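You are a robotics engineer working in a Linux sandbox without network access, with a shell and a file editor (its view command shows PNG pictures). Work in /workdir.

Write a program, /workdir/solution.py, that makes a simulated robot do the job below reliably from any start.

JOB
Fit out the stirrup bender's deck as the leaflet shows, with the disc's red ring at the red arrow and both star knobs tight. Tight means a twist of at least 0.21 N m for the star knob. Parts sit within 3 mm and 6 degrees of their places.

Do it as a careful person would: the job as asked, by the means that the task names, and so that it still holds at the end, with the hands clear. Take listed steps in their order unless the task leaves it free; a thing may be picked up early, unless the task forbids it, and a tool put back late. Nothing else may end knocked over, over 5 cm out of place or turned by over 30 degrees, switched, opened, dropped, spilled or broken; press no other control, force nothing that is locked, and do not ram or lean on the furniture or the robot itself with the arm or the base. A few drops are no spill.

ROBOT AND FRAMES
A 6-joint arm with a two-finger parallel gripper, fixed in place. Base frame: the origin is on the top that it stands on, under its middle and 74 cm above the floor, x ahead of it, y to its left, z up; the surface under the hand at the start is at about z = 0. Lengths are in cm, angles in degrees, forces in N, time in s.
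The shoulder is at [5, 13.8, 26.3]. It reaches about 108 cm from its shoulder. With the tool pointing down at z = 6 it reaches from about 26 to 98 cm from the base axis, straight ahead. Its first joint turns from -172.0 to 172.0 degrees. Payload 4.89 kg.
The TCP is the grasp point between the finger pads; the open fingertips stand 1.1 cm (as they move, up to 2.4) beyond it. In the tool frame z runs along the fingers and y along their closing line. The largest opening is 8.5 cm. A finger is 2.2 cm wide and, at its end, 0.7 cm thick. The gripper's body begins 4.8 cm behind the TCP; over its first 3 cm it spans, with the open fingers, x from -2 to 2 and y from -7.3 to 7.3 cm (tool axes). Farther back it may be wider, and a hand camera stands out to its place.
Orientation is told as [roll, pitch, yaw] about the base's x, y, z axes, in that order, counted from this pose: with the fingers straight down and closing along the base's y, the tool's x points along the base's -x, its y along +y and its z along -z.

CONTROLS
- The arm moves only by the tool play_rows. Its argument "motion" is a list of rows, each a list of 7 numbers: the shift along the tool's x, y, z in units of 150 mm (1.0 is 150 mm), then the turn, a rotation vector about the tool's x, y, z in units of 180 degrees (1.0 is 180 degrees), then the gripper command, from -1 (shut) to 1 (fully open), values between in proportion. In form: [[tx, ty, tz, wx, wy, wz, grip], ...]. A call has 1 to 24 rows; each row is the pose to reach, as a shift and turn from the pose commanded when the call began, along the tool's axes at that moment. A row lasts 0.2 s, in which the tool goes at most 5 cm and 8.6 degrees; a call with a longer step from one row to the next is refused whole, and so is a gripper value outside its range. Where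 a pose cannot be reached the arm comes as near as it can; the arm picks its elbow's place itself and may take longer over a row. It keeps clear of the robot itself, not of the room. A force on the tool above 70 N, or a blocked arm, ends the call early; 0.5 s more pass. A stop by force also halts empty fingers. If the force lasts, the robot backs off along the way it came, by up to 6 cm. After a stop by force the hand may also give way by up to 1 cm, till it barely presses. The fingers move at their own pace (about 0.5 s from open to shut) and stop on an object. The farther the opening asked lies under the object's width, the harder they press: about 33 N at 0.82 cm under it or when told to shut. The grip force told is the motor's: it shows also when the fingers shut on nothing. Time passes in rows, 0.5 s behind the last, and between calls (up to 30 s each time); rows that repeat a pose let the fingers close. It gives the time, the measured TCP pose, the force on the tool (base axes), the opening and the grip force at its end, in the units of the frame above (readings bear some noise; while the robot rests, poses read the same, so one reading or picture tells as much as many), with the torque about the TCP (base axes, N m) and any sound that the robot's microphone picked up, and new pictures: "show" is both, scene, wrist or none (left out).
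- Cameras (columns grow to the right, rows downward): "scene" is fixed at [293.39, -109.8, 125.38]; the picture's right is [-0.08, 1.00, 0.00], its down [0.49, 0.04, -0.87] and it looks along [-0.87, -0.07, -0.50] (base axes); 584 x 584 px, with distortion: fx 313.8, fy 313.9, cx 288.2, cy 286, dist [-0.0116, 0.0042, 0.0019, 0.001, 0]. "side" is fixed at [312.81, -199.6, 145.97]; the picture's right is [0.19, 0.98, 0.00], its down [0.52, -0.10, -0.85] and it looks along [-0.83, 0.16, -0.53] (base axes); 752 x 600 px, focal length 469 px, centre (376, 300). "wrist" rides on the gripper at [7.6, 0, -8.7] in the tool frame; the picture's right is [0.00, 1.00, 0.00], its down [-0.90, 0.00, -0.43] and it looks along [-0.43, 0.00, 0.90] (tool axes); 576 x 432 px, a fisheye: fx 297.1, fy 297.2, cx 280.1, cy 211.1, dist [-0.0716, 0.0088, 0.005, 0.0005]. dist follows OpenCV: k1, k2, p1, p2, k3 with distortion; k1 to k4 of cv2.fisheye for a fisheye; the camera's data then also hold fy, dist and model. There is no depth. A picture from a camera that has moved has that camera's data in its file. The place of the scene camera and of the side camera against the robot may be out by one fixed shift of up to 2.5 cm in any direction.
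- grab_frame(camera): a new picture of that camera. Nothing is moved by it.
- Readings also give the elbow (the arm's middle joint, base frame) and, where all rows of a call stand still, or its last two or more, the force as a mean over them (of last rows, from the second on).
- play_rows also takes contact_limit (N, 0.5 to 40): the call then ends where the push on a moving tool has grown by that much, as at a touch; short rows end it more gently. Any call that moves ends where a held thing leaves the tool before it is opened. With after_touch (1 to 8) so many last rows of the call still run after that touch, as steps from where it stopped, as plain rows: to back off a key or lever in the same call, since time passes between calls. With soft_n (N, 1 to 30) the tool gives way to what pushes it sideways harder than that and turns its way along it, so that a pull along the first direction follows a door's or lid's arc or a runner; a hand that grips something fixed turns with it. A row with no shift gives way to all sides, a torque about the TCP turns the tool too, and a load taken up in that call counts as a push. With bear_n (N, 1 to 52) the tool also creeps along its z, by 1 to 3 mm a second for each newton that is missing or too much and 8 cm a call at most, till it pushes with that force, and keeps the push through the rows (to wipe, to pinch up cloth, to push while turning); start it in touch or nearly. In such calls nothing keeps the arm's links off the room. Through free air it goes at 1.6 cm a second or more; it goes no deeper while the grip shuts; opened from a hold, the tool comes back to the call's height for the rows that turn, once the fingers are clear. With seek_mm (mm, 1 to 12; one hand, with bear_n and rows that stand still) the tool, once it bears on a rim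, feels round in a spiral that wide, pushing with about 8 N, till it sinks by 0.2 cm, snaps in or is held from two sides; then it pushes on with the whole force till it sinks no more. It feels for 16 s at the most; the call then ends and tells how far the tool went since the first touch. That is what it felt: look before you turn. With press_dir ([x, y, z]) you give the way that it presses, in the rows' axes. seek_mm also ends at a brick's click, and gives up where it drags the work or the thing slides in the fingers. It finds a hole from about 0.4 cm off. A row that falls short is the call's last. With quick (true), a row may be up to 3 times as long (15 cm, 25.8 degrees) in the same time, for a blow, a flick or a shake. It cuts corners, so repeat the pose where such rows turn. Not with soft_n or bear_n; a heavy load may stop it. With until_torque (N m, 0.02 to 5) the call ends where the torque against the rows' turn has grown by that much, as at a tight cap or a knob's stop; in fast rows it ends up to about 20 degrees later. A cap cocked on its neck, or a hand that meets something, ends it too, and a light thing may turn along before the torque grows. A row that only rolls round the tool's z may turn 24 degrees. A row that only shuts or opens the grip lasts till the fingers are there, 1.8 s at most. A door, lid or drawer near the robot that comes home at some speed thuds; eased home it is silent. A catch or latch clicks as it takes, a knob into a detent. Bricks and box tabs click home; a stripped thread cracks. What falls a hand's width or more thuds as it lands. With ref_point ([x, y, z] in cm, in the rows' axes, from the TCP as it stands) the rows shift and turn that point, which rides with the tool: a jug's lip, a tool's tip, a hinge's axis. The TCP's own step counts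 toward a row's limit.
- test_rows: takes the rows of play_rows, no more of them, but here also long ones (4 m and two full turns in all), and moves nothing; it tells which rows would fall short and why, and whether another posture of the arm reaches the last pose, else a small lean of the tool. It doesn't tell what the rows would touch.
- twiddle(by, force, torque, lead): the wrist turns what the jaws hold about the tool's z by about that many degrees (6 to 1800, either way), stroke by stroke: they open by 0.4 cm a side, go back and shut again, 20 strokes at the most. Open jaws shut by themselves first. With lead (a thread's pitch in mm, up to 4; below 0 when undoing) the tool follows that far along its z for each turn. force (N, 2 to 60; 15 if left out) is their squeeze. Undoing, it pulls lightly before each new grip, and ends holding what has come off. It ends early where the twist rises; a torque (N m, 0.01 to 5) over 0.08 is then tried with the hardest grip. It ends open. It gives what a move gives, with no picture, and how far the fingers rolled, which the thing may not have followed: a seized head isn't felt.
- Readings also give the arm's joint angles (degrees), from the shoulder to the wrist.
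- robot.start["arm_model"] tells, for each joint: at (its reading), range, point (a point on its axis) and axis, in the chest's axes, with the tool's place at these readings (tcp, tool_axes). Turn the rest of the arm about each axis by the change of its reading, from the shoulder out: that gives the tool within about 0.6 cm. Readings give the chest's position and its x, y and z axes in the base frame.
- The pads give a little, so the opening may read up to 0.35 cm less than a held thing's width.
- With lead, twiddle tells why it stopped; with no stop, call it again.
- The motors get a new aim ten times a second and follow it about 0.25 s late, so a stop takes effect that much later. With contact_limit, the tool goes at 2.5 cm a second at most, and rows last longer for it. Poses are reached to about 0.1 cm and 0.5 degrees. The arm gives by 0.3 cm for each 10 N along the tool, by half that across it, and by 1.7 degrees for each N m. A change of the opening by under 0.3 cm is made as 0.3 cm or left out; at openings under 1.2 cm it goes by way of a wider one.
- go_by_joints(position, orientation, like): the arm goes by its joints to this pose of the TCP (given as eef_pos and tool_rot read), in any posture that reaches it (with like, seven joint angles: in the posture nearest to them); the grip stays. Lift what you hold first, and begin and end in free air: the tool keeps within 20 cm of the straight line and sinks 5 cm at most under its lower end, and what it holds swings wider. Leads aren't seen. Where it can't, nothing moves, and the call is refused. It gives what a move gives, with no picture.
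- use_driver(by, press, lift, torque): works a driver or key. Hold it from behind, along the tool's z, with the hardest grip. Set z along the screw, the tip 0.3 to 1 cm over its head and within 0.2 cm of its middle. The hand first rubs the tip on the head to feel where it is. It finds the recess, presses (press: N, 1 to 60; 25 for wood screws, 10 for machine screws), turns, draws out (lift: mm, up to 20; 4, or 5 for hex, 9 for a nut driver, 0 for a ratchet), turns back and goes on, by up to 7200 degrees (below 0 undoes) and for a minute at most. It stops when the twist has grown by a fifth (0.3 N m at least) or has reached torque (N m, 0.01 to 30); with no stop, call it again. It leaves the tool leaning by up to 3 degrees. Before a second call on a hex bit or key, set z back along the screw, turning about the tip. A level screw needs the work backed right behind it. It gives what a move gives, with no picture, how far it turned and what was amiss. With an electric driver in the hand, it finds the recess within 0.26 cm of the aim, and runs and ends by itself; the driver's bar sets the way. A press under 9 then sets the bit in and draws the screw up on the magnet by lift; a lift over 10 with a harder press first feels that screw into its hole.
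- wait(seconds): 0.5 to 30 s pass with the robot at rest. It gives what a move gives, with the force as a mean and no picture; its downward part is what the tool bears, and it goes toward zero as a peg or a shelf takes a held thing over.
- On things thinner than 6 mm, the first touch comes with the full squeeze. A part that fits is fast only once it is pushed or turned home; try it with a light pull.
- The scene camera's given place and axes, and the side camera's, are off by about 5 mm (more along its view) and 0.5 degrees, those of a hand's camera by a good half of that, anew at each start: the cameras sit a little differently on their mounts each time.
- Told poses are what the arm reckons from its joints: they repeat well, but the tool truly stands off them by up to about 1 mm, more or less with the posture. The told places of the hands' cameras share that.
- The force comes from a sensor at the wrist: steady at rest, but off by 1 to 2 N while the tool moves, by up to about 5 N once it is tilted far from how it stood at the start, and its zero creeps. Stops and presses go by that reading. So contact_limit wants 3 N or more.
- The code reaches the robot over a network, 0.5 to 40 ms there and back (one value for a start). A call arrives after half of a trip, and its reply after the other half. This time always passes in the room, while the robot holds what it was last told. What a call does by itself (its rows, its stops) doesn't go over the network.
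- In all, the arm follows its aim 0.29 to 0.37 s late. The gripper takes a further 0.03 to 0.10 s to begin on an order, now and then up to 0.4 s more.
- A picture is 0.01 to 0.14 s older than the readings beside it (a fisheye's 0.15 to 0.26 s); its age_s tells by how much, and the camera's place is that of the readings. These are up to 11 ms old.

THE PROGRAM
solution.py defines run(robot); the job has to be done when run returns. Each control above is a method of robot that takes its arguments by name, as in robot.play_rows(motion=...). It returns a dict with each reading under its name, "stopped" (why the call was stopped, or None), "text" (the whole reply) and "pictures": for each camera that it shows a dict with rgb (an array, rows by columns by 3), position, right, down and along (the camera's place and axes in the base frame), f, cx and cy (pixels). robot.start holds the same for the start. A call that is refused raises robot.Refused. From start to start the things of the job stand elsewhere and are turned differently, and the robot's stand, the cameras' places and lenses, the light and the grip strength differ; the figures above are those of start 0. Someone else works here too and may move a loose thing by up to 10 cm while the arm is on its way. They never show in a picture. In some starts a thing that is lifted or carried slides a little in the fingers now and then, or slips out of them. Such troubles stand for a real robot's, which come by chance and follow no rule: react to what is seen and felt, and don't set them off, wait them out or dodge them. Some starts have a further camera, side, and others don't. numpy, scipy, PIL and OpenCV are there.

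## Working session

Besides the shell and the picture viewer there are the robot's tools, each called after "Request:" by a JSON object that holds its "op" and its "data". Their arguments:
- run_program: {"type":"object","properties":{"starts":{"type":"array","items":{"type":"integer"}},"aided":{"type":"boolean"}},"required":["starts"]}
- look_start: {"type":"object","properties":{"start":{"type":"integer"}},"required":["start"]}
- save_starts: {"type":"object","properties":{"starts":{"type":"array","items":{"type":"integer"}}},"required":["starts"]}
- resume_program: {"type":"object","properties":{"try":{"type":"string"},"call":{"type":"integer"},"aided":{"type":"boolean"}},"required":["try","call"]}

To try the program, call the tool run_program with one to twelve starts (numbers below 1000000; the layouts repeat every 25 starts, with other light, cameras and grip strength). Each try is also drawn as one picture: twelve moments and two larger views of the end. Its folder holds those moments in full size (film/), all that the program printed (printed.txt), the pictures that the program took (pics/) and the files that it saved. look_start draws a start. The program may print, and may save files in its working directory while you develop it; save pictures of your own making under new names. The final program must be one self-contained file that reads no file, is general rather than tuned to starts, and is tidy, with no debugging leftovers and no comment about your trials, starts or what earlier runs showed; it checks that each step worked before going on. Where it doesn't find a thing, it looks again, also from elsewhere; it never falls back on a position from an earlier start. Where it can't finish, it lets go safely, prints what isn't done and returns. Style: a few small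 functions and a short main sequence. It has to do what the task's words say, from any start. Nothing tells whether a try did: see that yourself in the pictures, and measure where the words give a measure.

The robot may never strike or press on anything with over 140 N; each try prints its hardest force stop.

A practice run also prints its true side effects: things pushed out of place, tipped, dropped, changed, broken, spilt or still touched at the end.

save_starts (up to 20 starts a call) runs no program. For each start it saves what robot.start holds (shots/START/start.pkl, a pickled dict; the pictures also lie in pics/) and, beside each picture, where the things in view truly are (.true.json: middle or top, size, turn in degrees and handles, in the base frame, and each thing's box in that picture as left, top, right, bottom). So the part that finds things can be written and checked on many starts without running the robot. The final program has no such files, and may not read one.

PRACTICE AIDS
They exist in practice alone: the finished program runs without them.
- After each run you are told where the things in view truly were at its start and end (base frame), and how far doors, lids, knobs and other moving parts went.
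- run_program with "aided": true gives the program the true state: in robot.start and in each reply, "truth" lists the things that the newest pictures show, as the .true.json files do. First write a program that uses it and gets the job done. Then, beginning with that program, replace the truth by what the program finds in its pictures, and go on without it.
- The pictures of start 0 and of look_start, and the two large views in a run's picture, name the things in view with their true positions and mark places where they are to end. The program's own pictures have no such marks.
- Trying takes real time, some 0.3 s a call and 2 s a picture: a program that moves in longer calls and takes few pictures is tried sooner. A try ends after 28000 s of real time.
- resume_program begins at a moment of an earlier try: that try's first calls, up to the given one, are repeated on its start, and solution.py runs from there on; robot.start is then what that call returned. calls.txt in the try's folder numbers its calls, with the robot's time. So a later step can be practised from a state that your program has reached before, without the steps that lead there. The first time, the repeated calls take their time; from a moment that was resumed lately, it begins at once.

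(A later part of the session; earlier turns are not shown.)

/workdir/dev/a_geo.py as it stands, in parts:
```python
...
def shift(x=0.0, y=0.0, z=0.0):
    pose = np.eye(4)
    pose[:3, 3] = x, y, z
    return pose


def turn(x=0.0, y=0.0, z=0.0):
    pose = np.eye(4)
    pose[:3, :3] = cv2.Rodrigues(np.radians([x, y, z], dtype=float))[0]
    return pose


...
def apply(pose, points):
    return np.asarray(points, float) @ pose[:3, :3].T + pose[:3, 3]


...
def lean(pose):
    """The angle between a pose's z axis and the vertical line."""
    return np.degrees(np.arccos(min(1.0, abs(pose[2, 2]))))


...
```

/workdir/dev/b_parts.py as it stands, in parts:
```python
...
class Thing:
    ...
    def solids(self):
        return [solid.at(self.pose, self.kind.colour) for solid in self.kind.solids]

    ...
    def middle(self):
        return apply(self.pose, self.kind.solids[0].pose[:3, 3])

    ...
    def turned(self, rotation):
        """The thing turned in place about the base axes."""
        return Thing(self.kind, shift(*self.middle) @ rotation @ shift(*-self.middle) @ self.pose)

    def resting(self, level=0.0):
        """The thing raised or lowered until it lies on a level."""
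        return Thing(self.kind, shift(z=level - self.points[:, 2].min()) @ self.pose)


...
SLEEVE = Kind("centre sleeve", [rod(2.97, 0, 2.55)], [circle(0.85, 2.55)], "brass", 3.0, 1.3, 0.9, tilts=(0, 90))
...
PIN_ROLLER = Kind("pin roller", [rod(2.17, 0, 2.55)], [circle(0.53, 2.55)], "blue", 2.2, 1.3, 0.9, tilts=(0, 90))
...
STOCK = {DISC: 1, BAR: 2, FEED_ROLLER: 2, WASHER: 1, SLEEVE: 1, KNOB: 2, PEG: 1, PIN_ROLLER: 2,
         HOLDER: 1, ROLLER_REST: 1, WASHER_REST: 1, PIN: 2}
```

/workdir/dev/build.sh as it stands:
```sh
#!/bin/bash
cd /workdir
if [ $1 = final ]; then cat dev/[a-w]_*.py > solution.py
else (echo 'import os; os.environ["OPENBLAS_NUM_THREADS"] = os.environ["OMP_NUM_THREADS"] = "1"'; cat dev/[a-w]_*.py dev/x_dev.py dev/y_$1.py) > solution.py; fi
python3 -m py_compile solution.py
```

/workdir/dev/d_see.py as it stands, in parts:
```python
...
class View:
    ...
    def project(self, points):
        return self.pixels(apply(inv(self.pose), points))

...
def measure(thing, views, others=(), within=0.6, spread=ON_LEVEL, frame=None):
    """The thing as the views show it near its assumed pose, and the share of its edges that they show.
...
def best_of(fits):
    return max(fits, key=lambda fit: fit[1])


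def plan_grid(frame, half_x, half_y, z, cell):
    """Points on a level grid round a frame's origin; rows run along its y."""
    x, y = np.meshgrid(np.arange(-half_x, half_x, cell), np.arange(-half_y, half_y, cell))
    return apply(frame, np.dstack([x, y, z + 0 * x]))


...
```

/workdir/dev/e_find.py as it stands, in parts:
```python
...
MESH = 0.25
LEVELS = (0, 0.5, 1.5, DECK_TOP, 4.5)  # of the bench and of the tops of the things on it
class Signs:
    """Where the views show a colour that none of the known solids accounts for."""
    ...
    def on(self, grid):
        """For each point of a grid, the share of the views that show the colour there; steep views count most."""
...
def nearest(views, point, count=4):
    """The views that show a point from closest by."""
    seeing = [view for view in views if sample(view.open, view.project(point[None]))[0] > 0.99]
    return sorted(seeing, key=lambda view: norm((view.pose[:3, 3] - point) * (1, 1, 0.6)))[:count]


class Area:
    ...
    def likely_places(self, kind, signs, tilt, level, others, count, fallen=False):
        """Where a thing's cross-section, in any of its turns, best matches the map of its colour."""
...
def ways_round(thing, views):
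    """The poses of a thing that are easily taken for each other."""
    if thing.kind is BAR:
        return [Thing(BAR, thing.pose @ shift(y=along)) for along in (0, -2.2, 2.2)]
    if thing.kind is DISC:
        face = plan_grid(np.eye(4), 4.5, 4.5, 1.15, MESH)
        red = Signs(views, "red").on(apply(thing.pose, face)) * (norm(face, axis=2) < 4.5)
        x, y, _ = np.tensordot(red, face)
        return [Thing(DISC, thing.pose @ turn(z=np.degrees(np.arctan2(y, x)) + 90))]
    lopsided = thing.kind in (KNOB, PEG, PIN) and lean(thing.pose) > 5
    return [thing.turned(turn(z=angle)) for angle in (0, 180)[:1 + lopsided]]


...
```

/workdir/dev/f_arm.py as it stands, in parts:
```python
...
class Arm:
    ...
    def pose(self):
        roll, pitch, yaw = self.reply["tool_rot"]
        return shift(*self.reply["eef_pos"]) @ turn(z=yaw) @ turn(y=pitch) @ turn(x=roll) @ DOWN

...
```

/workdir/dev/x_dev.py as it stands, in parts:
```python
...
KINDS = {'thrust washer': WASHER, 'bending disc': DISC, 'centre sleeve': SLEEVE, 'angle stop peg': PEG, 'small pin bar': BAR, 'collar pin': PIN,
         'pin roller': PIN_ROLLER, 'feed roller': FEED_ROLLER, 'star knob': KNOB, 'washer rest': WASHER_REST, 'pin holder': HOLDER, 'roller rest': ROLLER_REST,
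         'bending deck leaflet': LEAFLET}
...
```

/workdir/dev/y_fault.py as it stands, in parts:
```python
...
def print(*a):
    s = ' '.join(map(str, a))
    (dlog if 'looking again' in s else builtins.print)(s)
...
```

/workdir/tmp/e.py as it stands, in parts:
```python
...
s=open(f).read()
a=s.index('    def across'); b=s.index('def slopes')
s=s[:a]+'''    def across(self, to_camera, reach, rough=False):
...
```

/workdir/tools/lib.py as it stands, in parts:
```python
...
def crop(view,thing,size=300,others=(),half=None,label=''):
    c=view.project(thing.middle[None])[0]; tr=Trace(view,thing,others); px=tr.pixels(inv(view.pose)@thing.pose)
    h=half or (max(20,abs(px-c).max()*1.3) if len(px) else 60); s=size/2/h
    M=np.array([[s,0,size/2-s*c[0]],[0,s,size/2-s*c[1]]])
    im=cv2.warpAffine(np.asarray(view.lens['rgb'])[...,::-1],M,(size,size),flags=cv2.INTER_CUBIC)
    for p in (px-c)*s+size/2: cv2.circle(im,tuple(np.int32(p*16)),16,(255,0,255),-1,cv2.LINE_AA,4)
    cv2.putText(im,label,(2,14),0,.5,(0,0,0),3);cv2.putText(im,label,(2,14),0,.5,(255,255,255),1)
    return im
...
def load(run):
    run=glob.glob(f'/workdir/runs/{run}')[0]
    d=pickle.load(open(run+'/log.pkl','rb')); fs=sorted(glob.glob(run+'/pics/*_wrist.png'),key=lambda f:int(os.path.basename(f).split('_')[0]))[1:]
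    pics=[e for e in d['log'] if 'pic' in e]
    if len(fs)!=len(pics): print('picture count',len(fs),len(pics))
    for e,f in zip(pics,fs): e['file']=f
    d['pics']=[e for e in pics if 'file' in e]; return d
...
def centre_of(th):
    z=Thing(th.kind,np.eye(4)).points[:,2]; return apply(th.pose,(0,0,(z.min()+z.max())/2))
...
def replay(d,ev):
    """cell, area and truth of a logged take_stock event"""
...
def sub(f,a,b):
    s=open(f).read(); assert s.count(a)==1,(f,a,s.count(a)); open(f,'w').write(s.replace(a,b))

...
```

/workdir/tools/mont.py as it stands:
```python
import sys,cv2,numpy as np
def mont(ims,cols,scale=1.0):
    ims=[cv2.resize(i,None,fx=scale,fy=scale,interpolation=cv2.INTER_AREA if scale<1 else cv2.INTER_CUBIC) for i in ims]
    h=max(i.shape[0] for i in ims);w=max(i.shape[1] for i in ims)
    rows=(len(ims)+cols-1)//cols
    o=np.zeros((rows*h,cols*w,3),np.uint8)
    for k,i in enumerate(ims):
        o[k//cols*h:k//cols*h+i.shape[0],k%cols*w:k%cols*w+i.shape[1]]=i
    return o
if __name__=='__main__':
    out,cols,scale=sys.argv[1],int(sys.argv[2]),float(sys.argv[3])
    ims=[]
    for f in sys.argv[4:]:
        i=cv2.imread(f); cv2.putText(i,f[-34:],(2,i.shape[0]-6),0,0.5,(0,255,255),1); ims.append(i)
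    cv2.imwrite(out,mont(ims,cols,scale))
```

```bash
cd /workdir && cat tools/lib.py dev/x_dev.py dev/y_main.py; cat tools/tr.sh tools/mk_resume.py tools/t_events.py tools/v_fail.py
```

```text
import sys,glob,pickle,time
sys.path.insert(0,'/workdir/tools')
from mont import mont
for _f in sorted(glob.glob('/workdir/dev/[a-w]_*.py')): exec(compile(open(_f).read(),_f,'exec'))
np.set_printoptions(suppress=True,precision=3,linewidth=170)
def crop(view,thing,size=300,others=(),half=None,label=''):
    c=view.project(thing.middle[None])[0]; tr=Trace(view,thing,others); px=tr.pixels(inv(view.pose)@thing.pose)
    h=half or (max(20,abs(px-c).max()*1.3) if len(px) else 60); s=size/2/h
    M=np.array([[s,0,size/2-s*c[0]],[0,s,size/2-s*c[1]]])
    im=cv2.warpAffine(np.asarray(view.lens['rgb'])[...,::-1],M,(size,size),flags=cv2.INTER_CUBIC)
    for p in (px-c)*s+size/2: cv2.circle(im,tuple(np.int32(p*16)),16,(255,0,255),-1,cv2.LINE_AA,4)
    cv2.putText(im,label,(2,14),0,.5,(0,0,0),3);cv2.putText(im,label,(2,14),0,.5,(255,255,255),1)
    return im
exec(open('/workdir/dev/x_dev.py').read())
import json,os
def load(run):
    run=glob.glob(f'/workdir/runs/{run}')[0]
    d=pickle.load(open(run+'/log.pkl','rb')); fs=sorted(glob.glob(run+'/pics/*_wrist.png'),key=lambda f:int(os.path.basename(f).split('_')[0]))[1:]
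    pics=[e for e in d['log'] if 'pic' in e]
    if len(fs)!=len(pics): print('picture count',len(fs),len(pics))
    for e,f in zip(pics,fs): e['file']=f
    d['pics']=[e for e in pics if 'file' in e]; return d
def reply_of(e): return dict(e,pictures={'wrist':dict(e['pic'],rgb=cv2.imread(e['file'])[...,::-1])})
def view_of(d,e,screens=None):
    return View(reply_of(e),d['mount'],[] if screens is None else screens+STAND[:3]+arm_solids(np.delete(e['joint angles'],2)))
def show(run,a,b,cols=3,scale=1,out='tmp/a.png'):
    d=load(run); ims=[]
    for e in d['pics']:
        if a<=e['n']<=b: i=cv2.imread(e['file']); cv2.putText(i,str(e['n']),(4,420),0,.7,(0,255,255),2); ims.append(i)
    cv2.imwrite(out,mont(ims,cols,scale))
def calls(run,a,b):
    for e in load(run)['log']:
        if a<=e['n']<=b and 'eef_pos' in e: print(e['n'],e['t'],e['name'][:4],len(e['args'].get('motion',[])),e['eef_pos'],e['tool_rot'],'F',e['force'],'M',e['ft_torque'],e['finger_gap'],e['gripper_force'],'PIC' if 'pic' in e else '',[l[:90] for l in e['text'].split('\n') if l.split(':')[0] not in KEYS] or '')
RUNS=['009_start0']+[f'010_start{s}' for s in range(1,13)]
def survey_of(run,sheet=True):
    d=load(run); n=d.get('survey') or 10**9
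    ps=[e for e in d['pics'] if e['n']<=n]
    things=true_things([e for e in d['log'] if e['n']<=n])
    sheet=[t for t in things if t.kind is LEAFLET][0].solids[:1] if sheet else []
    return d,[view_of(d,e,sheet) for e in ps],things
BYNAME={k.name:k for k in list(globals().values()) if isinstance(k,Kind)}
def centre_of(th):
    z=Thing(th.kind,np.eye(4)).points[:,2]; return apply(th.pose,(0,0,(z.min()+z.max())/2))
def tilt_of(th): return np.degrees(np.arccos(th.pose[2,2].clip(-1,1)))
def replay(d,ev):
    """cell, area and truth of a logged take_stock event"""
    ps=[e for e in d['pics'] if e['t'] in ev['t']]
    class R: start=reply_of(ps[0])
    cell=Cell(R); cell.mount=d['mount']; cell.deck=Thing(DECK,d['deck'])
    cell.fixed=[Thing(BYNAME[n],p) for n,p in ev['fixed']]; cell.loose=[Thing(BYNAME[n],p) for n,p in ev['loose']]
    if not any(t.kind is BOUNDS for t in cell.fixed): cell.fixed.append(Thing(BOUNDS,d['deck']))
    cell.screens=cell.screens+[t for t in cell.fixed if t.kind is LEAFLET][0].solids
    area=Area([cell.view_of(reply_of(e)) for e in ps],ev['frame'],ev['shape'][1]*MESH/2,ev['shape'][0]*MESH/2)
    T=[]
    for e in ps:
        for t in e.get('truth') or []:
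            if t['name'] in KINDS: T=[o for o in T if o['name']!=t['name'] or norm(np.subtract(o['centre'],t['centre']))>.6]+[t]
    return cell,area,T
def sub(f,a,b):
    s=open(f).read(); assert s.count(a)==1,(f,a,s.count(a)); open(f,'w').write(s.replace(a,b))

def cell_at(d,n):
    """the cell as it was at call n (things as of the last search before it)"""
    evs=[e for e in d['events'] if e['n']<=n]; big=[e for e in evs if e['shape'][1]>400][-1]
    spots=replay(d,big)[1].bare_spots(); cell,area,T=replay(d,evs[-1]); cell.spots=spots
    cell.loose=[Thing(BYNAME[k],p) for k,p in evs[-1]['after']]
    cell.arm.reply=[e for e in d['log'] if e['n']<=n and 'eef_pos' in e][-1]; cell.arm.aim=cell.arm.pose; cell.arm.can_follow=lambda p:True
    return cell
import pickle, time
np.set_printoptions(suppress=True, precision=2, linewidth=170)
class Recorder:
    def __init__(s, robot):
        s._r = robot; s.start = robot.start; s.Refused = robot.Refused; s.log = []; s.n = 0; s.truth = robot.start.get('truth')
    def __getattr__(s, name):
        def call(**k):
            r = getattr(s._r, name)(**k); s.n += 1
            e = {a: b for a, b in r.items() if a != 'pictures'}; e['name'] = name; e['args'] = k; e['n'] = s.n
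            if r.get('pictures'):
                e['pic'] = {a: b for a, b in r['pictures']['wrist'].items() if a != 'rgb'}; s.truth = r.get('truth')
            s.log.append(e)
            return r
        return call
    def save(s, **k): pickle.dump(dict(log=s.log, **k), open('log.pkl', 'wb'))
KEYS = ('t', 'eef_pos', 'tool_rot', 'force', 'mean force', 'ft_torque', 'finger_gap', 'gripper_force', 'joint angles', 'elbow', 'chest position', 'chest axes', "joints allow a turn about the tool's z of")
KINDS = {'thrust washer': WASHER, 'bending disc': DISC, 'centre sleeve': SLEEVE, 'angle stop peg': PEG, 'small pin bar': BAR, 'collar pin': PIN,
         'pin roller': PIN_ROLLER, 'feed roller': FEED_ROLLER, 'star knob': KNOB, 'washer rest': WASHER_REST, 'pin holder': HOLDER, 'roller rest': ROLLER_REST,
         'bending deck leaflet': LEAFLET}
def true_thing(t):
    k = KINDS[t['name']]; P = shift(*t['centre'][:2], t['foot_top_z'][0]) @ turn(z=t['yaw'])
    if k is FEED_ROLLER: P = shift(*t['centre']) @ turn(z=t['yaw']) @ turn(x=90)
    if k is LEAFLET: P = P @ shift(0, -9.65)
    return Thing(k, P)
def true_things(log):
    T = {(t['name'], tuple(t['centre'])): t for e in log for t in e.get('truth') or [] if t['name'] in KINDS}
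    out = []
    for t in map(true_thing, T.values()):
        out = [o for o in out if o.kind is not t.kind or norm(o.middle - t.middle) > 1] + [t]
    return out

import traceback
DEV = dict(robot=None, cell=None, lines=[], events=[])
def dlog(*a): DEV['lines'].append(f"[{DEV['robot'].n}] " + ' '.join(str(x) for x in a))
def brief(x):
    c = DEV['cell']
    if isinstance(x, Thing): return f"{x.kind.name}@{apply(inv(c.deck.pose), x.middle).round(2)}t{np.degrees(np.arccos(x.pose[2, 2].clip(-1, 1))):.0f}" if c.deck else x.kind.name
    if isinstance(x, Grasp): return f"grasp(l{lean(x.pick):.0f} w{x.width:.1f} c{x.cost:.0f})"
    if isinstance(x, Kind): return x.name
    if isinstance(x, Seat): return x.kind.name
    if isinstance(x, tuple): return ' '.join(brief(y) for y in x)
    if isinstance(x, (bool, np.bool_, type(None))): return str(x)
    if isinstance(x, (float, np.floating)): return f'{x:.2f}'
    return ''
def truth_near(thing):
    T = sorted([t for t in DEV['robot'].truth or [] if KINDS.get(t['name']) is thing.kind], key=lambda t: norm(t['centre'] - thing.middle))
    z = Thing(thing.kind, np.eye(4)).points[:, 2]
    return f"true-est {(T[0]['centre'] - apply(thing.pose, (0, 0, (z.min() + z.max()) / 2))).round(2)} tilt {T[0]['tilt']}" if T else ''
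def traced(name, f):
    def g(*a, **k):
        t0 = time.time()
        try: r = f(*a, **k)
        except Trouble as e: dlog(name, brief(a), 'RAISED', e); raise
        c = DEV['cell']; extra = ''
        if name in ('check_hold', 'lower', 'insert') and c.held:
            t = Thing(c.held.kind, c.arm.pose @ c.held.pose); extra = brief(t) + ' ' + (truth_near(t) if name == 'check_hold' else '')
        if name == 'locate': extra = truth_near(r[0])
        if name == 'find' and r: extra = truth_near(r) if a[-1] is True else ''
        dlog(name, brief(a), '->', brief(r) if r is not None or 'plan' in name or name == 'find' else '', extra, f'{time.time() - t0:.0f}s')
        return r
    return g
for _n in 'locate plan_move plan_aside plan_rake pick_up check_hold lower insert screw_on is_seated free_hand search_near survey find_leaflet measure_deck fill rake_out'.split():
    globals()[_n] = traced(_n, globals()[_n])
Area.find = traced('find', Area.find)
_stock = take_stock
def take_stock(cell, area, fallen):
    pack = lambda things: [(t.kind.name, t.pose) for t in things]
    ev = dict(n=DEV['robot'].n, t=[v.reply['t'] for v in area.views], frame=area.frame, shape=area.grid.shape, fixed=pack(cell.fixed), loose=pack(cell.loose), fallen=fallen)
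    _stock(cell, area, fallen); ev['after'] = pack(cell.loose); DEV['events'].append(ev)
_init = Cell.__init__
def _cell_init(self, robot): _init(self, robot); DEV['cell'] = self
Cell.__init__ = _cell_init
_run = run
def verdict(robot, cell):
    T = {}
    for e in [e for e in robot.log if 'pic' in e][-3:]:
        for t in e.get('truth') or []: T[t['name'], tuple(t['centre'])] = t
    if not T: return
    bad = []; worst = 0
    for s in SEATS:
        th = Thing(s.kind, cell.deck.pose @ s.pose); z = Thing(s.kind, np.eye(4)).points[:, 2]; c = apply(th.pose, (0, 0, (z.min() + z.max()) / 2))
        e = min([norm(t['centre'] - c) for t in T.values() if KINDS.get(t['name']) is s.kind], default=0 if s.kind is WASHER else 99)
        if e > 0.3: bad.append((s.kind.name, round(float(e), 2)))
        else: worst = max(worst, e)
    print('VERDICT', bad or 'ok', round(worst, 2))
def run(robot):
    robot = DEV['robot'] = Recorder(robot); t0 = time.time()
    try: _run(robot)
    except Exception: print(traceback.format_exc()[-600:]); dlog(traceback.format_exc())
    cell = DEV['cell']
    robot.save(deck=cell.deck.pose if cell.deck else None, mount=cell.mount, events=DEV['events'], survey=DEV['events'][0]['n'] if DEV['events'] else None)
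    open('dev.txt', 'w').write('\n'.join(' '.join(l.split()) for l in DEV['lines']) + '\n')
    print(f'{time.time() - t0:.0f}s', robot.n, 'calls')
    if cell.deck: verdict(robot, cell)
#!/bin/bash
# tr.sh RUN FROM LINES : compact trace
echo "== $1"; awk -F'[][]' -v a=$2 '$2>=a' /workdir/runs/$1/dev.txt | grep -v "plan_move\|free_hand\|survey\|search_near\| insert \|looking again\|pick_up.*-> [0-9]" | head -$3 | sed -E 's/(locate [a-z ]+)@[^>]*->[a-z ]+/\1/; s/ [0-9]+s$//; s/centre sleeve|star knob|pin bar|collar pin|feed roller|stop peg|pin roller//g' | cut -c1-130
# mk_resume.py RUN CALL SEAT: builds a solution.py that goes on from that call with that seat
exec(open('/workdir/tools/lib.py').read())
r,n,k=sys.argv[1],int(sys.argv[2]),int(sys.argv[3]); d=load(r); cell=cell_at(d,n)
pack=lambda T:[(t.kind.name,t.pose) for t in T]
fixed=[t for t in cell.fixed if not t.kind.width]+[Thing(s.kind,d['deck']@s.pose) for s in SEATS[:k]]
keep=[s.kind for s in SEATS[k:]]
st=dict(deck=d['deck'],mount=d['mount'],fixed=pack(fixed),loose=pack([t for t in cell.loose if t.kind in keep or not t.kind.width]),spots=np.array(cell.spots),k=k)
os.system('dev/build.sh main')
open('solution.py','a').write(f'''
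ST = pickle.loads({pickle.dumps(st)!r})
def _run(robot):
    N = {{k.name: k for k in list(globals().values()) if isinstance(k, Kind)}}
    cell = Cell(robot); cell.deck = Thing(DECK, ST['deck']); cell.mount = ST['mount']; cell.spots = list(ST['spots']); cell.arm.opening = cell.arm.gap
    cell.fixed, cell.loose = ([Thing(N[n], p) for n, p in ST[a]] for a in ('fixed', 'loose'))
    cell.screens += [t for t in cell.fixed if t.kind is LEAFLET][0].solids
    for seat in SEATS[ST['k']:ST['k'] + 1]: fill(cell, seat)
    print(unseated(cell))
''')
exec(open('/workdir/tools/lib.py').read())
for r in sys.argv[1:]:
    r,*ns=r.split(':'); d=load(r); D=inv(d['deck'])
    for ev in d['events']:
        if not ev['fallen'] or (ns and str(ev['n']) not in ns) or (not ns and (ev['shape'][1]>200 or abs(apply(D,ev['frame'][:3,3])[0])>55)): continue
        t0=time.time(); cell,area,T=replay(d,ev); before=list(cell.loose); miss=cell.missing(); take_stock(cell,area,True); o=''
        for t in cell.loose:
            if not any(t is b for b in before):
                x=min([x for x in T if KINDS[x['name']] is t.kind],key=lambda x:norm(x['centre']-centre_of(t)),default=None)
                e=norm(x['centre']-centre_of(t)) if x else 99
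                o+=f" | {t.kind.name} {'ok' if e<.35 else 'BAD'} {e:.2f} t{tilt_of(t):.0f}/{x and x['tilt']}"+(f' at {apply(D,t.middle).round(1)}' if e>=.35 else '')
        for x in T:
            k=KINDS[x['name']]
            if k in miss and k.width and not any(t.kind is k and norm(x['centre']-centre_of(t))<1 for t in cell.loose+cell.fixed): o+=f" | UNFOUND {k.name} {apply(D,x['centre']).round(1)} t{x['tilt']}"
        print(r[9:],ev['n'],o,flush=True) if 'BAD' in o or 'UNF' in o else print('.',end='',flush=True)
# v_fail.py RUN:call:name ... : the best picture of that thing after the call
exec(open('/workdir/tools/lib.py').read())
ims=[]
for a in sys.argv[1:]:
    r,n,name=a.split(':'); d=load(r); n=int(n)
    ev=[e for e in d['events'] if e['n']>=n][0]; cell,area,T=replay(d,ev)
    X=[t for t in T if name in t['name'] and not any(norm(centre_of(o)-t['centre'])<.6 for o in cell.fixed+cell.loose)]
    c=np.array(X[0]['centre']) if X else ev['frame'][:3,3]
    print(a,ev['n'],[(apply(inv(d['deck']),t['centre']).round(1).tolist(),t['tilt']) for t in X])
    for v in nearest(area.views,c,2):
        p=v.project(c[None])[0]; s=2.0 if 'bar' not in name else 1.3
        im=cv2.warpAffine(np.asarray(v.lens['rgb'])[...,::-1],np.array([[s,0,140-s*p[0]],[0,s,140-s*p[1]]]),(280,280),flags=cv2.INTER_CUBIC)
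        cv2.putText(im,a[9:],(2,14),0,.5,(0,0,0),3);cv2.putText(im,a[9:],(2,14),0,.5,(255,255,255),1); ims.append(im)
cv2.imwrite('tmp/a.png',mont(ims,6 if len(ims)>4 else 4,1))
```

```bash
cd /workdir && dev/build.sh final && ls runs | tail -30 | tr '\n' ' ' && tools/tr.sh 024_start41 640 40
```

```text
016_start28 016_start29 016_start31 016_start33 016_start34 016_start35 016_start36 022_start27 023_start100 023_start105 023_start110 023_start115 023_start135 023_start141 023_start143 023_start166 023_start180 023_start181 023_start188 023_start35 024_start37 024_start38 024_start39 024_start40 024_start41 024_start43 024_start44 024_start45 024_start46 024_start48 == 024_start41
[658] find  True -> @[-3.09 24.3 1.65]t1 true-est [ 0.12 -0.09 -0.14] tilt 90
[661] locate @[-3.09 24.3 1.65]t1 RAISED the  is no longer where it was
[675] find  True -> @[-3.1 24.13 1.49]t90 true-est [0.13 0.08 0.02] tilt 90
[678] locate @[-2.89 24.48 1.49]t90 true-est [-0.08 -0.26 0.02] tilt 90
[678] plan_aside @[-2.89 24.48 1.49]t90 -> grasp(l47 w3.0 c7)
[690] check_hold -> @[-3.98 17.31 9.49]t90 true-est [ 0.2 -0.2 0.12] tilt 75
[694] check_hold -> @[-21.95 15.01 8.23]t180 true-est [-0.13 0.12 0.26] tilt 90
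[697] lower -> @[-21.96 15.01 1.48]t180
[704] locate @[-22.2 14.93 1.27]t180 true-est [-0.08 0.1 0.23] tilt 90
[716] check_hold -> @[-22.71 15.01 9.31]t180 true-est [0.33 0.32 0.19] tilt 90
[719] check_hold -> @[-0.01 -0.04 12.67]t180 true-est [0.42 0.16 0.23] tilt 90
[722] lower 3.60 -> @[-0.01 -0.01 9.63]t180
[724] check_hold -> @[ 0.03 -0.26 9.65]t180 true-est [0.47 0.07 0.25] tilt 90
[728] check_hold -> @[-0.13 0.02 12.39]t180 true-est [0.44 0.09 0.21] tilt 90
[731] lower 3.60 -> @[-0.11 0.02 9.66]t180
[733] check_hold -> @[-0.16 -0.03 9.64]t180 true-est [0.46 0.14 0.26] tilt 90
[758] find  True -> None
[790] find  True -> @[ 0.13 -20.94 1.48]t90 true-est [0.05 0.06 0.02] tilt 90
[793] locate @[ 0.19 -20.89 1.48]t90 true-est [0. 0. 0.02] tilt 90
[793] plan_aside @[ 0.19 -20.89 1.48]t90 -> grasp(l50 w3.0 c0)
[805] check_hold -> @[ 8.18 -18.81 9.08]t109 true-est [-0.49 -0.19 0.42] tilt 90
[805] lower RAISED there is no free way
[829] find  True -> @[ 8.76 -20.88 1.48]t90 true-est [-0.07 -0.01 0.02] tilt 90
[832] locate @[ 8.66 -21.04 1.48]t90 true-est [0.03 0.14 0.02] tilt 90
[832] plan_aside @[ 8.66 -21.04 1.48]t90 -> grasp(l50 w3.0 c0)
[844] check_hold -> @[ 16.69 -19.81 8.99]t107 true-est [-0.4 -0.1 0.51] tilt 90
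[844] lower RAISED there is no free way
[868] find  True -> @[ 16.83 -18.83 1.48]t90 true-est [0.06 0.02 0.02] tilt 90
[871] locate @[ 16.81 -18.84 1.48]t90 true-est [0.08 0.04 0.02] tilt 90
[871] plan_aside @[ 16.81 -18.84 1.48]t90 -> grasp(l40 w3.0 c0)
[880] pick_up @[ 16.81 -18.84 1.48]t90 grasp(l40 w3.0 c0) RAISED the fingers missed the 
[899] find  True -> @[ 14.48 -19.32 1.48]t90 true-est [-0.19 0.02 0.01] tilt 90
[902] locate @[ 14.24 -19.36 1.48]t90 true-est [0.05 0.06 0.01] tilt 90
[902] plan_aside @[ 14.24 -19.36 1.48]t90 -> grasp(l40 w3.0 c0)
[914] check_hold -> @[ 8.75 -19.33 9.5 ]t90 true-est [ 0.14 -0.07 -0. ] tilt 90
[917] check_hold -> @[ 3.98 -28.98 8.28]t180 true-est [-0. -0.01 -0.09] tilt 90
[920] lower -> @[ 4.03 -29.03 1.5 ]t180
[927] locate @[ 4. -29. 1.27]t180 RAISED the  is no longer where it was
[944] find  True -> @[ 3.98 -28.96 1.48]t90 true-est [-0. -0.03 0.02] tilt 90
[947] locate @[ 3.48 -28.76 1.48]t90 true-est [ 0.5 -0.23 0.02] tilt 90
```

```bash
cd /workdir && cat > tmp/lying.py <<'E'
exec(open('/workdir/tools/lib.py').read())
cases=[]
for r in sorted(glob.glob('runs/0*_start*')):
    if not os.path.exists(r+'/log.pkl'): continue
    d=pickle.load(open(r+'/log.pkl','rb'))
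    if not d.get('events'): continue
    for ev in d['events']:
        if not ev['fallen'] or ev['shape'][1]>200: continue
        kinds=[n for n,p in ev['fixed']+ev['loose']]
        T={}
        for e in d['log']:
            if 'pic' in e and e['t'] in ev['t']:
                for t in e.get('truth') or []:
                    if t['name'] in('centre sleeve','pin roller') and kinds.count(t['name'])<STOCK[KINDS[t['name']]] and not any(n==t['name'] and norm(apply(p,(0,0,1.3))-t['centre'])<.8 for n,p in ev['fixed']+ev['loose']): T[t['name']]=t
        for t in T.values(): cases.append((r[5:],ev['n'],t))
pickle.dump(cases,open('tmp/squat.pkl','wb'))
print(len(cases))
for r,n,t in cases:
    if t['tilt']>20 and t['tilt']<160: print(r,n,t['name'][:6],t['tilt'],t['yaw'],t['size'],end=' | ')
print([t for r,n,t in cases if t['tilt']==90][0])
E
python3 tmp/lying.py
```

```text
85
013_start15 1025 pin ro 90 -141.0 [2.2, 2.2, 2.6] | 013_start15 1113 pin ro 90 86.0 [2.2, 2.2, 2.6] | 013_start16 993 centre 90 -10.0 [3.0, 3.0, 2.6] | 013_start16 1131 pin ro 90 -75.0 [2.2, 2.2, 2.6] | 013_start16 1219 pin ro 90 21.0 [2.2, 2.2, 2.6] | 013_start18 934 centre 90 158.0 [3.0, 3.0, 2.6] | 013_start19 1080 centre 90 63.0 [3.0, 3.0, 2.6] | 013_start19 1111 centre 90 35.0 [3.0, 3.0, 2.6] | 013_start19 1139 centre 90 34.0 [3.0, 3.0, 2.6] | 013_start19 1169 centre 90 61.0 [3.0, 3.0, 2.6] | 013_start19 1409 pin ro 90 126.0 [2.2, 2.2, 2.6] | 013_start24 924 pin ro 90 107.0 [2.2, 2.2, 2.6] | 013_start5 1006 pin ro 90 -10.0 [2.2, 2.2, 2.6] | 014_start18 511 pin ro 90 -20.0 [2.2, 2.2, 2.6] | 014_start22 745 pin ro 90 -66.0 [2.2, 2.2, 2.6] | 014_start22 784 pin ro 90 114.0 [2.2, 2.2, 2.6] | 014_start22 823 pin ro 90 114.0 [2.2, 2.2, 2.6] | 014_start22 864 pin ro 90 114.0 [2.2, 2.2, 2.6] | 014_start22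 904 pin ro 90 114.0 [2.2, 2.2, 2.6] | 014_start22 944 pin ro 90 113.0 [2.2, 2.2, 2.6] | 014_start22 984 pin ro 90 113.0 [2.2, 2.2, 2.6] | 014_start22 1024 pin ro 90 113.0 [2.2, 2.2, 2.6] | 014_start22 1064 pin ro 90 113.0 [2.2, 2.2, 2.6] | 014_start22 1107 pin ro 90 -58.0 [2.2, 2.2, 2.6] | 014_start22 1149 pin ro 90 -58.0 [2.2, 2.2, 2.6] | 015_start18 139 pin ro 90 -49.0 [2.2, 2.2, 2.6] | 015_start18 168 pin ro 90 -49.0 [2.2, 2.2, 2.6] | 015_start18 197 pin ro 90 -49.0 [2.2, 2.2, 2.6] | 015_start18 226 pin ro 90 -49.0 [2.2, 2.2, 2.6] | 024_start37 936 pin ro 90 178.0 [2.2, 2.2, 2.6] | 024_start37 967 pin ro 90 177.0 [2.2, 2.2, 2.6] | 024_start40 1271 pin ro 90 103.0 [2.2, 2.2, 2.6] | 024_start40 1361 pin ro 122 -163.0 [2.2, 2.2, 2.6] | 024_start41 626 centre 90 94.0 [3.0, 3.0, 2.6] | 024_start41 675 centre 90 94.0 [3.0, 3.0, 2.6] | 024_start41 758 centre 90 17.0 [3.0, 3.0, 2.6] | 024_start41 829 centre 90 15.0 [3.0, 3.0, 2.6] | 024_start41 868 centre 90 10.0 [3.0, 3.0, 2.6] | 024_start41 899 centre 90 7.0 [3.0, 3.0, 2.6] | 024_start41 944 centre 90 -17.0 [3.0, 3.0, 2.6] | 024_start41 995 centre 90 -17.0 [3.0, 3.0, 2.6] | 024_start41 2365 pin ro 90 -2.0 [2.2, 2.2, 2.6] | 024_start41 2385 pin ro 90 -2.0 [2.2, 2.2, 2.6] | 024_start41 2405 pin ro 90 -2.0 [2.2, 2.2, 2.6] | 024_start41 2425 pin ro 90 -2.0 [2.2, 2.2, 2.6] | 024_start41 2445 pin ro 90 -2.0 [2.2, 2.2, 2.6] | 024_start41 2465 pin ro 90 -2.0 [2.2, 2.2, 2.6] | 024_start41 2485 pin ro 90 -2.0 [2.2, 2.2, 2.6] | 024_start41 2505 pin ro 90 -2.0 [2.2, 2.2, 2.6] | 024_start41 2525 pin ro 90 -2.0 [2.2, 2.2, 2.6] | 024_start41 2545 pin ro 90 -2.0 [2.2, 2.2, 2.6] | 024_start41 2565 pin ro 90 -2.0 [2.2, 2.2, 2.6] | 024_start41 2608 pin ro 90 -2.0 [2.2, 2.2, 2.6] | 024_start43 617 centre 33 78.0 [3.0, 3.0, 2.6] | 024_start43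 952 pin ro 90 63.0 [2.2, 2.2, 2.6] | 024_start45 961 pin ro 90 148.0 [2.2, 2.2, 2.6] | 024_start46 781 centre 90 -177.0 [3.0, 3.0, 2.6] | 024_start46 809 centre 90 -177.0 [3.0, 3.0, 2.6] | 024_start46 1605 pin ro 90 143.0 [2.2, 2.2, 2.6] | 024_start48 966 pin ro 90 162.0 [2.2, 2.2, 2.6] | {'name': 'pin roller', 'centre': [58.6, 20.8, 1.1], 'size': [2.2, 2.2, 2.6], 'yaw': -141.0, 'tilt': 90, 'foot_top_z': [-0.3, 2.4]}
```

```bash
cd /workdir && cat > tmp/lying2.py <<'E'
exec(open('/workdir/tools/lib.py').read())
ims=[]
for r,n in [('024_start41',658),('024_start41',675),('024_start41',829),('024_start41',944),('013_start19',1080),('013_start19',1111)]:
    d=load(r); ev=[e for e in d['events'] if e['n']==n][0]; cell,area,T=replay(d,ev)
    t=[t for t in T if t['name']=='centre sleeve'][-1]; c=np.array(t['centre']); V=nearest(area.views,c); O=cell.solids()
    res=[]
    for tilt,h in [(0,0)]+[(90,h) for h in range(0,180,15)]:
        th=Thing(SLEEVE,turn(z=h)@turn(y=tilt)).resting(); th=Thing(SLEEVE,shift(*(c-th.middle)[:2])@th.pose)
        res.append(measure(measure(th,V,O,.3)[0],V,O,.3))
    print(r,n,' '.join(f"{np.degrees(np.arctan2(s.pose[1,2],s.pose[0,2]))%180:.0f}:{sh:.2f}" for s,sh in res))
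    b=best_of(res)[0]
    ims+=[crop(v,b,200,O,label=f'{n}') for v in V[:3]]
cv2.imwrite('tmp/a.png',mont(ims,6,1))
E
python3 tmp/lying2.py
```

```text
024_start41 658 82:0.48 5:0.93 5:0.93 5:0.93 54:0.32 89:0.53 94:0.51 92:0.54 95:0.58 95:0.58 165:0.37 4:0.82 4:0.82
024_start41 675 141:0.27 5:0.93 5:0.93 5:0.94 5:0.92 94:0.60 94:0.58 94:0.61 94:0.61 94:0.51 105:0.42 5:0.79 5:0.79
024_start41 829 1:0.28 7:0.32 20:0.30 9:0.29 21:0.36 105:0.80 105:0.84 105:0.84 105:0.84 105:0.83 105:0.84 178:0.24 8:0.33
024_start41 944 83:0.33 171:0.39 171:0.40 73:0.84 73:0.84 73:0.84 73:0.84 73:0.84 73:0.84 91:0.22 170:0.37 158:0.43 171:0.40
013_start19 1080 98:0.29 153:0.88 51:0.24 62:0.36 64:0.36 63:0.36 65:0.35 65:0.35 83:0.26 153:0.84 153:0.84 153:0.84 153:0.84
013_start19 1111 12:0.23 29:0.32 37:0.40 37:0.39 38:0.40 38:0.39 111:0.28 125:0.74 125:0.74 125:0.74 125:0.74 125:0.74 125:0.73
```

View /workdir/tmp/a.png

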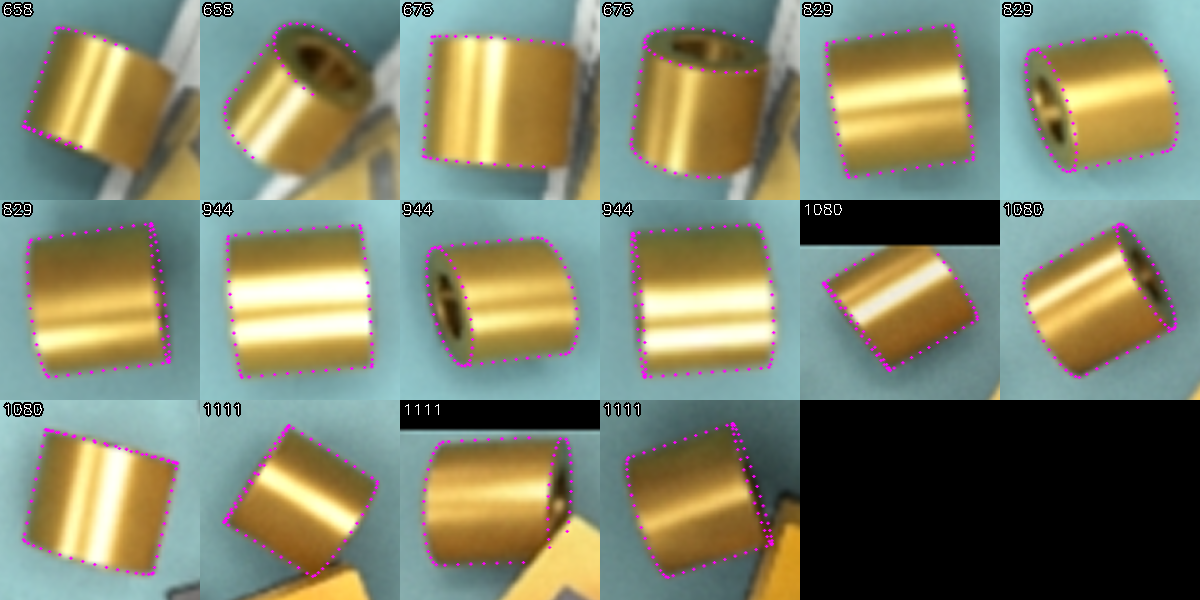

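```bash
cd /workdir && cat > tmp/ed.py <<'E'
exec(open('/workdir/tools/lib.py').read())
sub('dev/e_find.py','''    lopsided = thing.kind in''','''    if thing.kind in (SLEEVE, PIN_ROLLER) and lean(thing.pose) > 45:
        return [thing.turned(turn(z=angle)) for angle in range(-60, 91, 30)]
    lopsided = thing.kind in''')
E
python3 tmp/ed.py; cat > tools/t_why.py <<'E'
# t_why.py RUN:call:name ... : candidates of a fallen search against the truth
exec(open('/workdir/tools/lib.py').read())
ims=[]
for a in sys.argv[1:]:
    r,n,name=a.split(':'); d=load(r); n=int(n); D=inv(d['deck'])
    ev=[e for e in d['events'] if e['n']>=n][0]; cell,area,T=replay(d,ev); O=cell.solids()
    x=[t for t in T if name in t['name'] and not any(norm(centre_of(o)-t['centre'])<.6 for o in cell.fixed+cell.loose)][0]
    kind=KINDS[x['name']]; c=np.array(x['centre']); print(a,apply(D,c).round(1),x['tilt'])
    signs=Signs(area.views,kind.colour,O)
    for tilt,level in product(kind.tilts,{kind.level,*LEVELS}):
        for g,m in area.likely_places(kind,signs,tilt,level,O,3,True):
            if norm((g.middle-c)[:2])<3:
                V=nearest(area.views,g.middle); s,sh=best_of(measure(best_of(measure(w,V,O,wi) for wi in(.3,1))[0],V,O,.3) for w in ways_round(g,V))
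                print(f'  t{tilt} L{level} match {m:.2f} share {sh:.2f} err {norm(centre_of(s)-c):.2f}')
    th=Thing(kind,turn(y=x['tilt'])); th=Thing(kind,shift(*(c-centre_of(th)))@th.pose); V=nearest(area.views,c); s,sh=measure(th,V,O,.3); print(f'  at truth share {sh:.2f}')
    ims+=[crop(v,s,200,O,half=50) for v in V[:3]]
    v=V[0]; L=signs.layers[area.views.index(v)]; p=v.project(c[None])[0]
    ims.append(cv2.warpAffine(np.dstack([L[...,1],L[...,0]*2,L[...,0]*2]).astype(np.uint8),np.array([[2.,0,100-2*p[0]],[0,2,100-2*p[1]]]),(200,200)))
    ims.append(cv2.cvtColor(cv2.resize(np.uint8(255*signs.on(plan_grid(shift(*c[:2]),6,6,th.middle[2],MESH))),(200,200)),cv2.COLOR_GRAY2BGR))
cv2.imwrite('tmp/a.png',mont(ims,5,1))
E
python3 tools/t_why.py 024_start37:554:sleeve 024_start39:336:knob; tools/tr.sh 024_start39 300 22; tools/tr.sh 024_start46 900 14
```

```text
024_start37:554:sleeve [-5.   3.3  4.3] 0
  t0 L4.5 match 0.30 share 0.25 err 1.52
  t90 L4.5 match 0.29 share 0.28 err 2.29
  t90 L4.5 match 0.28 share 0.31 err 1.81
  at truth share 0.86
024_start39:336:knob [0.2 8.  4.1] 180
  t0 L0.0 match 0.15 share 0.27 err 3.01
  t0 L3.0 match 0.21 share 0.45 err 0.08
  t52 L0.0 match 0.22 share 0.31 err 2.86
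  t52 L3.0 match 0.21 share 0.26 err 0.57
  t90 L0.0 match 0.21 share 0.36 err 2.54
  t90 L3.0 match 0.19 share 0.26 err 0.83
  t180 L0.0 match 0.17 share 0.26 err 3.16
  t180 L3.0 match 0.26 share 0.73 err 0.07
  at truth share 0.72
== 024_start39
[301] locate @[ 1.98 -22.96 1.55]t0 true-est [-0.02 -0.05 0. ] tilt 0
[313] check_hold -> @[ 1.96 -22.91 9.58]t0 true-est [-0.03 0.01 -0.03] tilt 0
[316] INJECT @[-6.31 4.38 10.77]t13 13
[319] screw_on 0.80 RAISED injected slip
[336] find  True -> None
[366] find  True -> None
[396] find  True -> None
[418] find  True -> None
[422] locate @[37.2 12.17 1.54]t0 true-est [0.04 0.02 0.01] tilt 0
[434] check_hold -> @[37.2 12.25 9.55]t0 true-est [-0.01 -0.03 0. ] tilt 0
[437] check_hold -> @[-7.63 6.08 9.96]t0 true-est [ 0.05 0.03 -0.01] tilt 0
[440] lower -> @[-7.6 6.21 6.87]t0
[443] screw_on 0.80 ->
[446] is_seated @[-7.6 6.2 6.15]t0 -> True
[446] fill  ->
[477] find  True -> None
[507] find  True -> None
[529] find  True -> None
[560] find  True -> None
[590] find  True -> None
[612] find  True -> None
[612] fill  RAISED the  could not be found
== 024_start46
[903] check_hold -> @[25.5 8.54 10.33]t0 true-est [0.02 0.01 0.08] tilt 0
[906] INJECT @[-3.25 -1.93 12.85]t5 5
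[926] find  True -> None
[956] find  True -> None
[986] find  True -> None
[1007] find  True -> None
[1039] find  True -> None
[1069] find  True -> @[ 4. -13.82 0.67]t94 true-est [-3.97 10.57 5.22] tilt 0
[1072] locate @[ 3.73 -13.82 0.67]t94 true-est [-3.71 10.57 5.22] tilt 0
[1072] plan_aside @[ 3.73 -13.82 0.67]t94 -> grasp(l4 w4.6 c48)
[1081] pick_up @[ 3.73 -13.82 0.67]t94 grasp(l4 w4.6 c48) RAISED the fingers missed the 
[1100] find  True -> None
[1130] find  True -> None
[1160] find  True -> None
```

View /workdir/tmp/a.png

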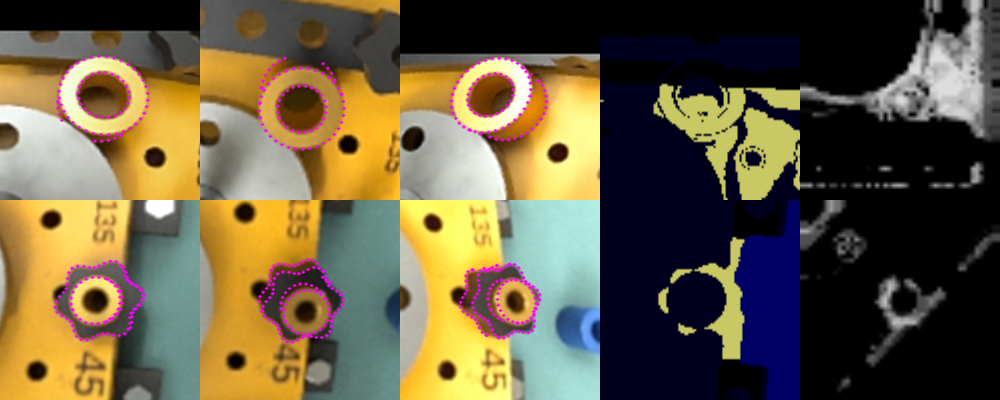

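```bash
cd /workdir && sed -i 's/for g,m in area.likely_places(kind,signs,tilt,level,O,3,True):/for i,(g,m) in enumerate(area.likely_places(kind,signs,tilt,level,O,15,True)):/; s/t{tilt} L{level} match/#{i} t{tilt} L{level} match/; s/\[:2\])<3:/[:2])<1.6:/' tools/t_why.py && python3 tools/t_why.py 024_start37:554:sleeve 024_start37:600:sleeve 024_start46:926:collar 024_start39:477:knob 024_start39:560:knob;  tools/tr.sh 024_start45 1 400 | grep -n -B3 -A12 "plan_aside.*None" | head -40
```

```text
024_start37:554:sleeve [-5.   3.3  4.3] 0
  #4 t0 L3.0 match 0.28 share 0.87 err 0.09
  #8 t0 L3.0 match 0.17 share 0.28 err 0.58
  #2 t0 L4.5 match 0.30 share 0.25 err 1.52
  #6 t90 L3.0 match 0.28 share 0.33 err 0.19
  #2 t90 L4.5 match 0.28 share 0.31 err 1.81
  at truth share 0.86
024_start37:600:sleeve [-5.   3.3  4.3] 0
  #6 t0 L3.0 match 0.29 share 0.86 err 0.09
  #2 t0 L4.5 match 0.26 share 0.26 err 1.52
  #5 t90 L3.0 match 0.31 share 0.35 err 0.19
  #2 t90 L4.5 match 0.29 share 0.29 err 1.76
  at truth share 0.86
024_start46:926:collar [-3.3 -2.1  7. ] 0
  #2 t0 L4.5 match 0.32 share 0.52 err 0.20
  #10 t0 L4.5 match 0.22 share 0.20 err 0.77
  #13 t0 L4.5 match 0.18 share 0.51 err 0.21
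  #2 t94 L4.5 match 0.40 share 0.23 err 1.96
  #5 t94 L4.5 match 0.32 share 0.32 err 2.36
  at truth share 0.50
024_start39:477:knob [0.2 8.  4.1] 180
  #0 t0 L0.0 match 0.19 share 0.22 err 3.09
  #0 t0 L3.0 match 0.21 share 0.43 err 0.06
  #0 t52 L0.0 match 0.27 share 0.25 err 3.56
  #0 t52 L3.0 match 0.31 share 0.37 err 0.32
  #0 t90 L0.0 match 0.26 share 0.27 err 3.02
  #0 t90 L3.0 match 0.30 share 0.29 err 0.86
  #0 t180 L0.0 match 0.19 share 0.31 err 3.23
  #0 t180 L3.0 match 0.24 share 0.62 err 0.08
  at truth share 0.64
024_start39:560:knob [0.2 8.  4.1] 180
  #0 t0 L0.0 match 0.18 share 0.21 err 3.09
  #0 t0 L3.0 match 0.20 share 0.23 err 1.25
  #0 t52 L0.0 match 0.27 share 0.23 err 2.90
  #0 t52 L3.0 match 0.29 share 0.37 err 0.32
  #0 t90 L0.0 match 0.26 share 0.28 err 2.74
  #0 t180 L0.0 match 0.19 share 0.28 err 3.24
  #0 t180 L3.0 match 0.22 share 0.60 err 0.07
  at truth share 0.64
60-[291] screw_on 0.80 RAISED injected slip
61-[308] find  True -> @[-4.43 4.14 3.65]t180 true-est [ 0.03 -0. 0. ] tilt 180
62-[311] locate @[-4.43 4.14 3.65]t180 true-est [ 0.02 -0.01 0. ] tilt 180
63:[311] plan_aside @[-4.43 4.14 3.65]t180 -> None
64-[311] plan_rake @[-4.43 4.14 3.65]t180 1.50 ->
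65-[336] find  True -> None
66-[367] find  True -> None
67-[398] find  True -> None
68-[419] find  True -> None
69-[419] rake_out @[-4.43 4.14 3.65]t180 ->
70-[423] locate @[17.44 -8.38 1.54]t0 true-est [ 0.11 -0.06 0.01] tilt 0
71-[435] check_hold -> @[17.39 -8.38 9.53]t0 true-est [ 0.06 -0.06 0.02] tilt 0
72-[438] check_hold -> @[-7.62 6.17 9.99]t0 true-est [0.12 0.07 0.06] tilt 0
73-[441] lower -> @[-7.57 6.21 6.89]t0
74-[444] screw_on 0.80 ->
75-[447] is_seated @[-7.6 6.2 6.15]t0 -> True
```

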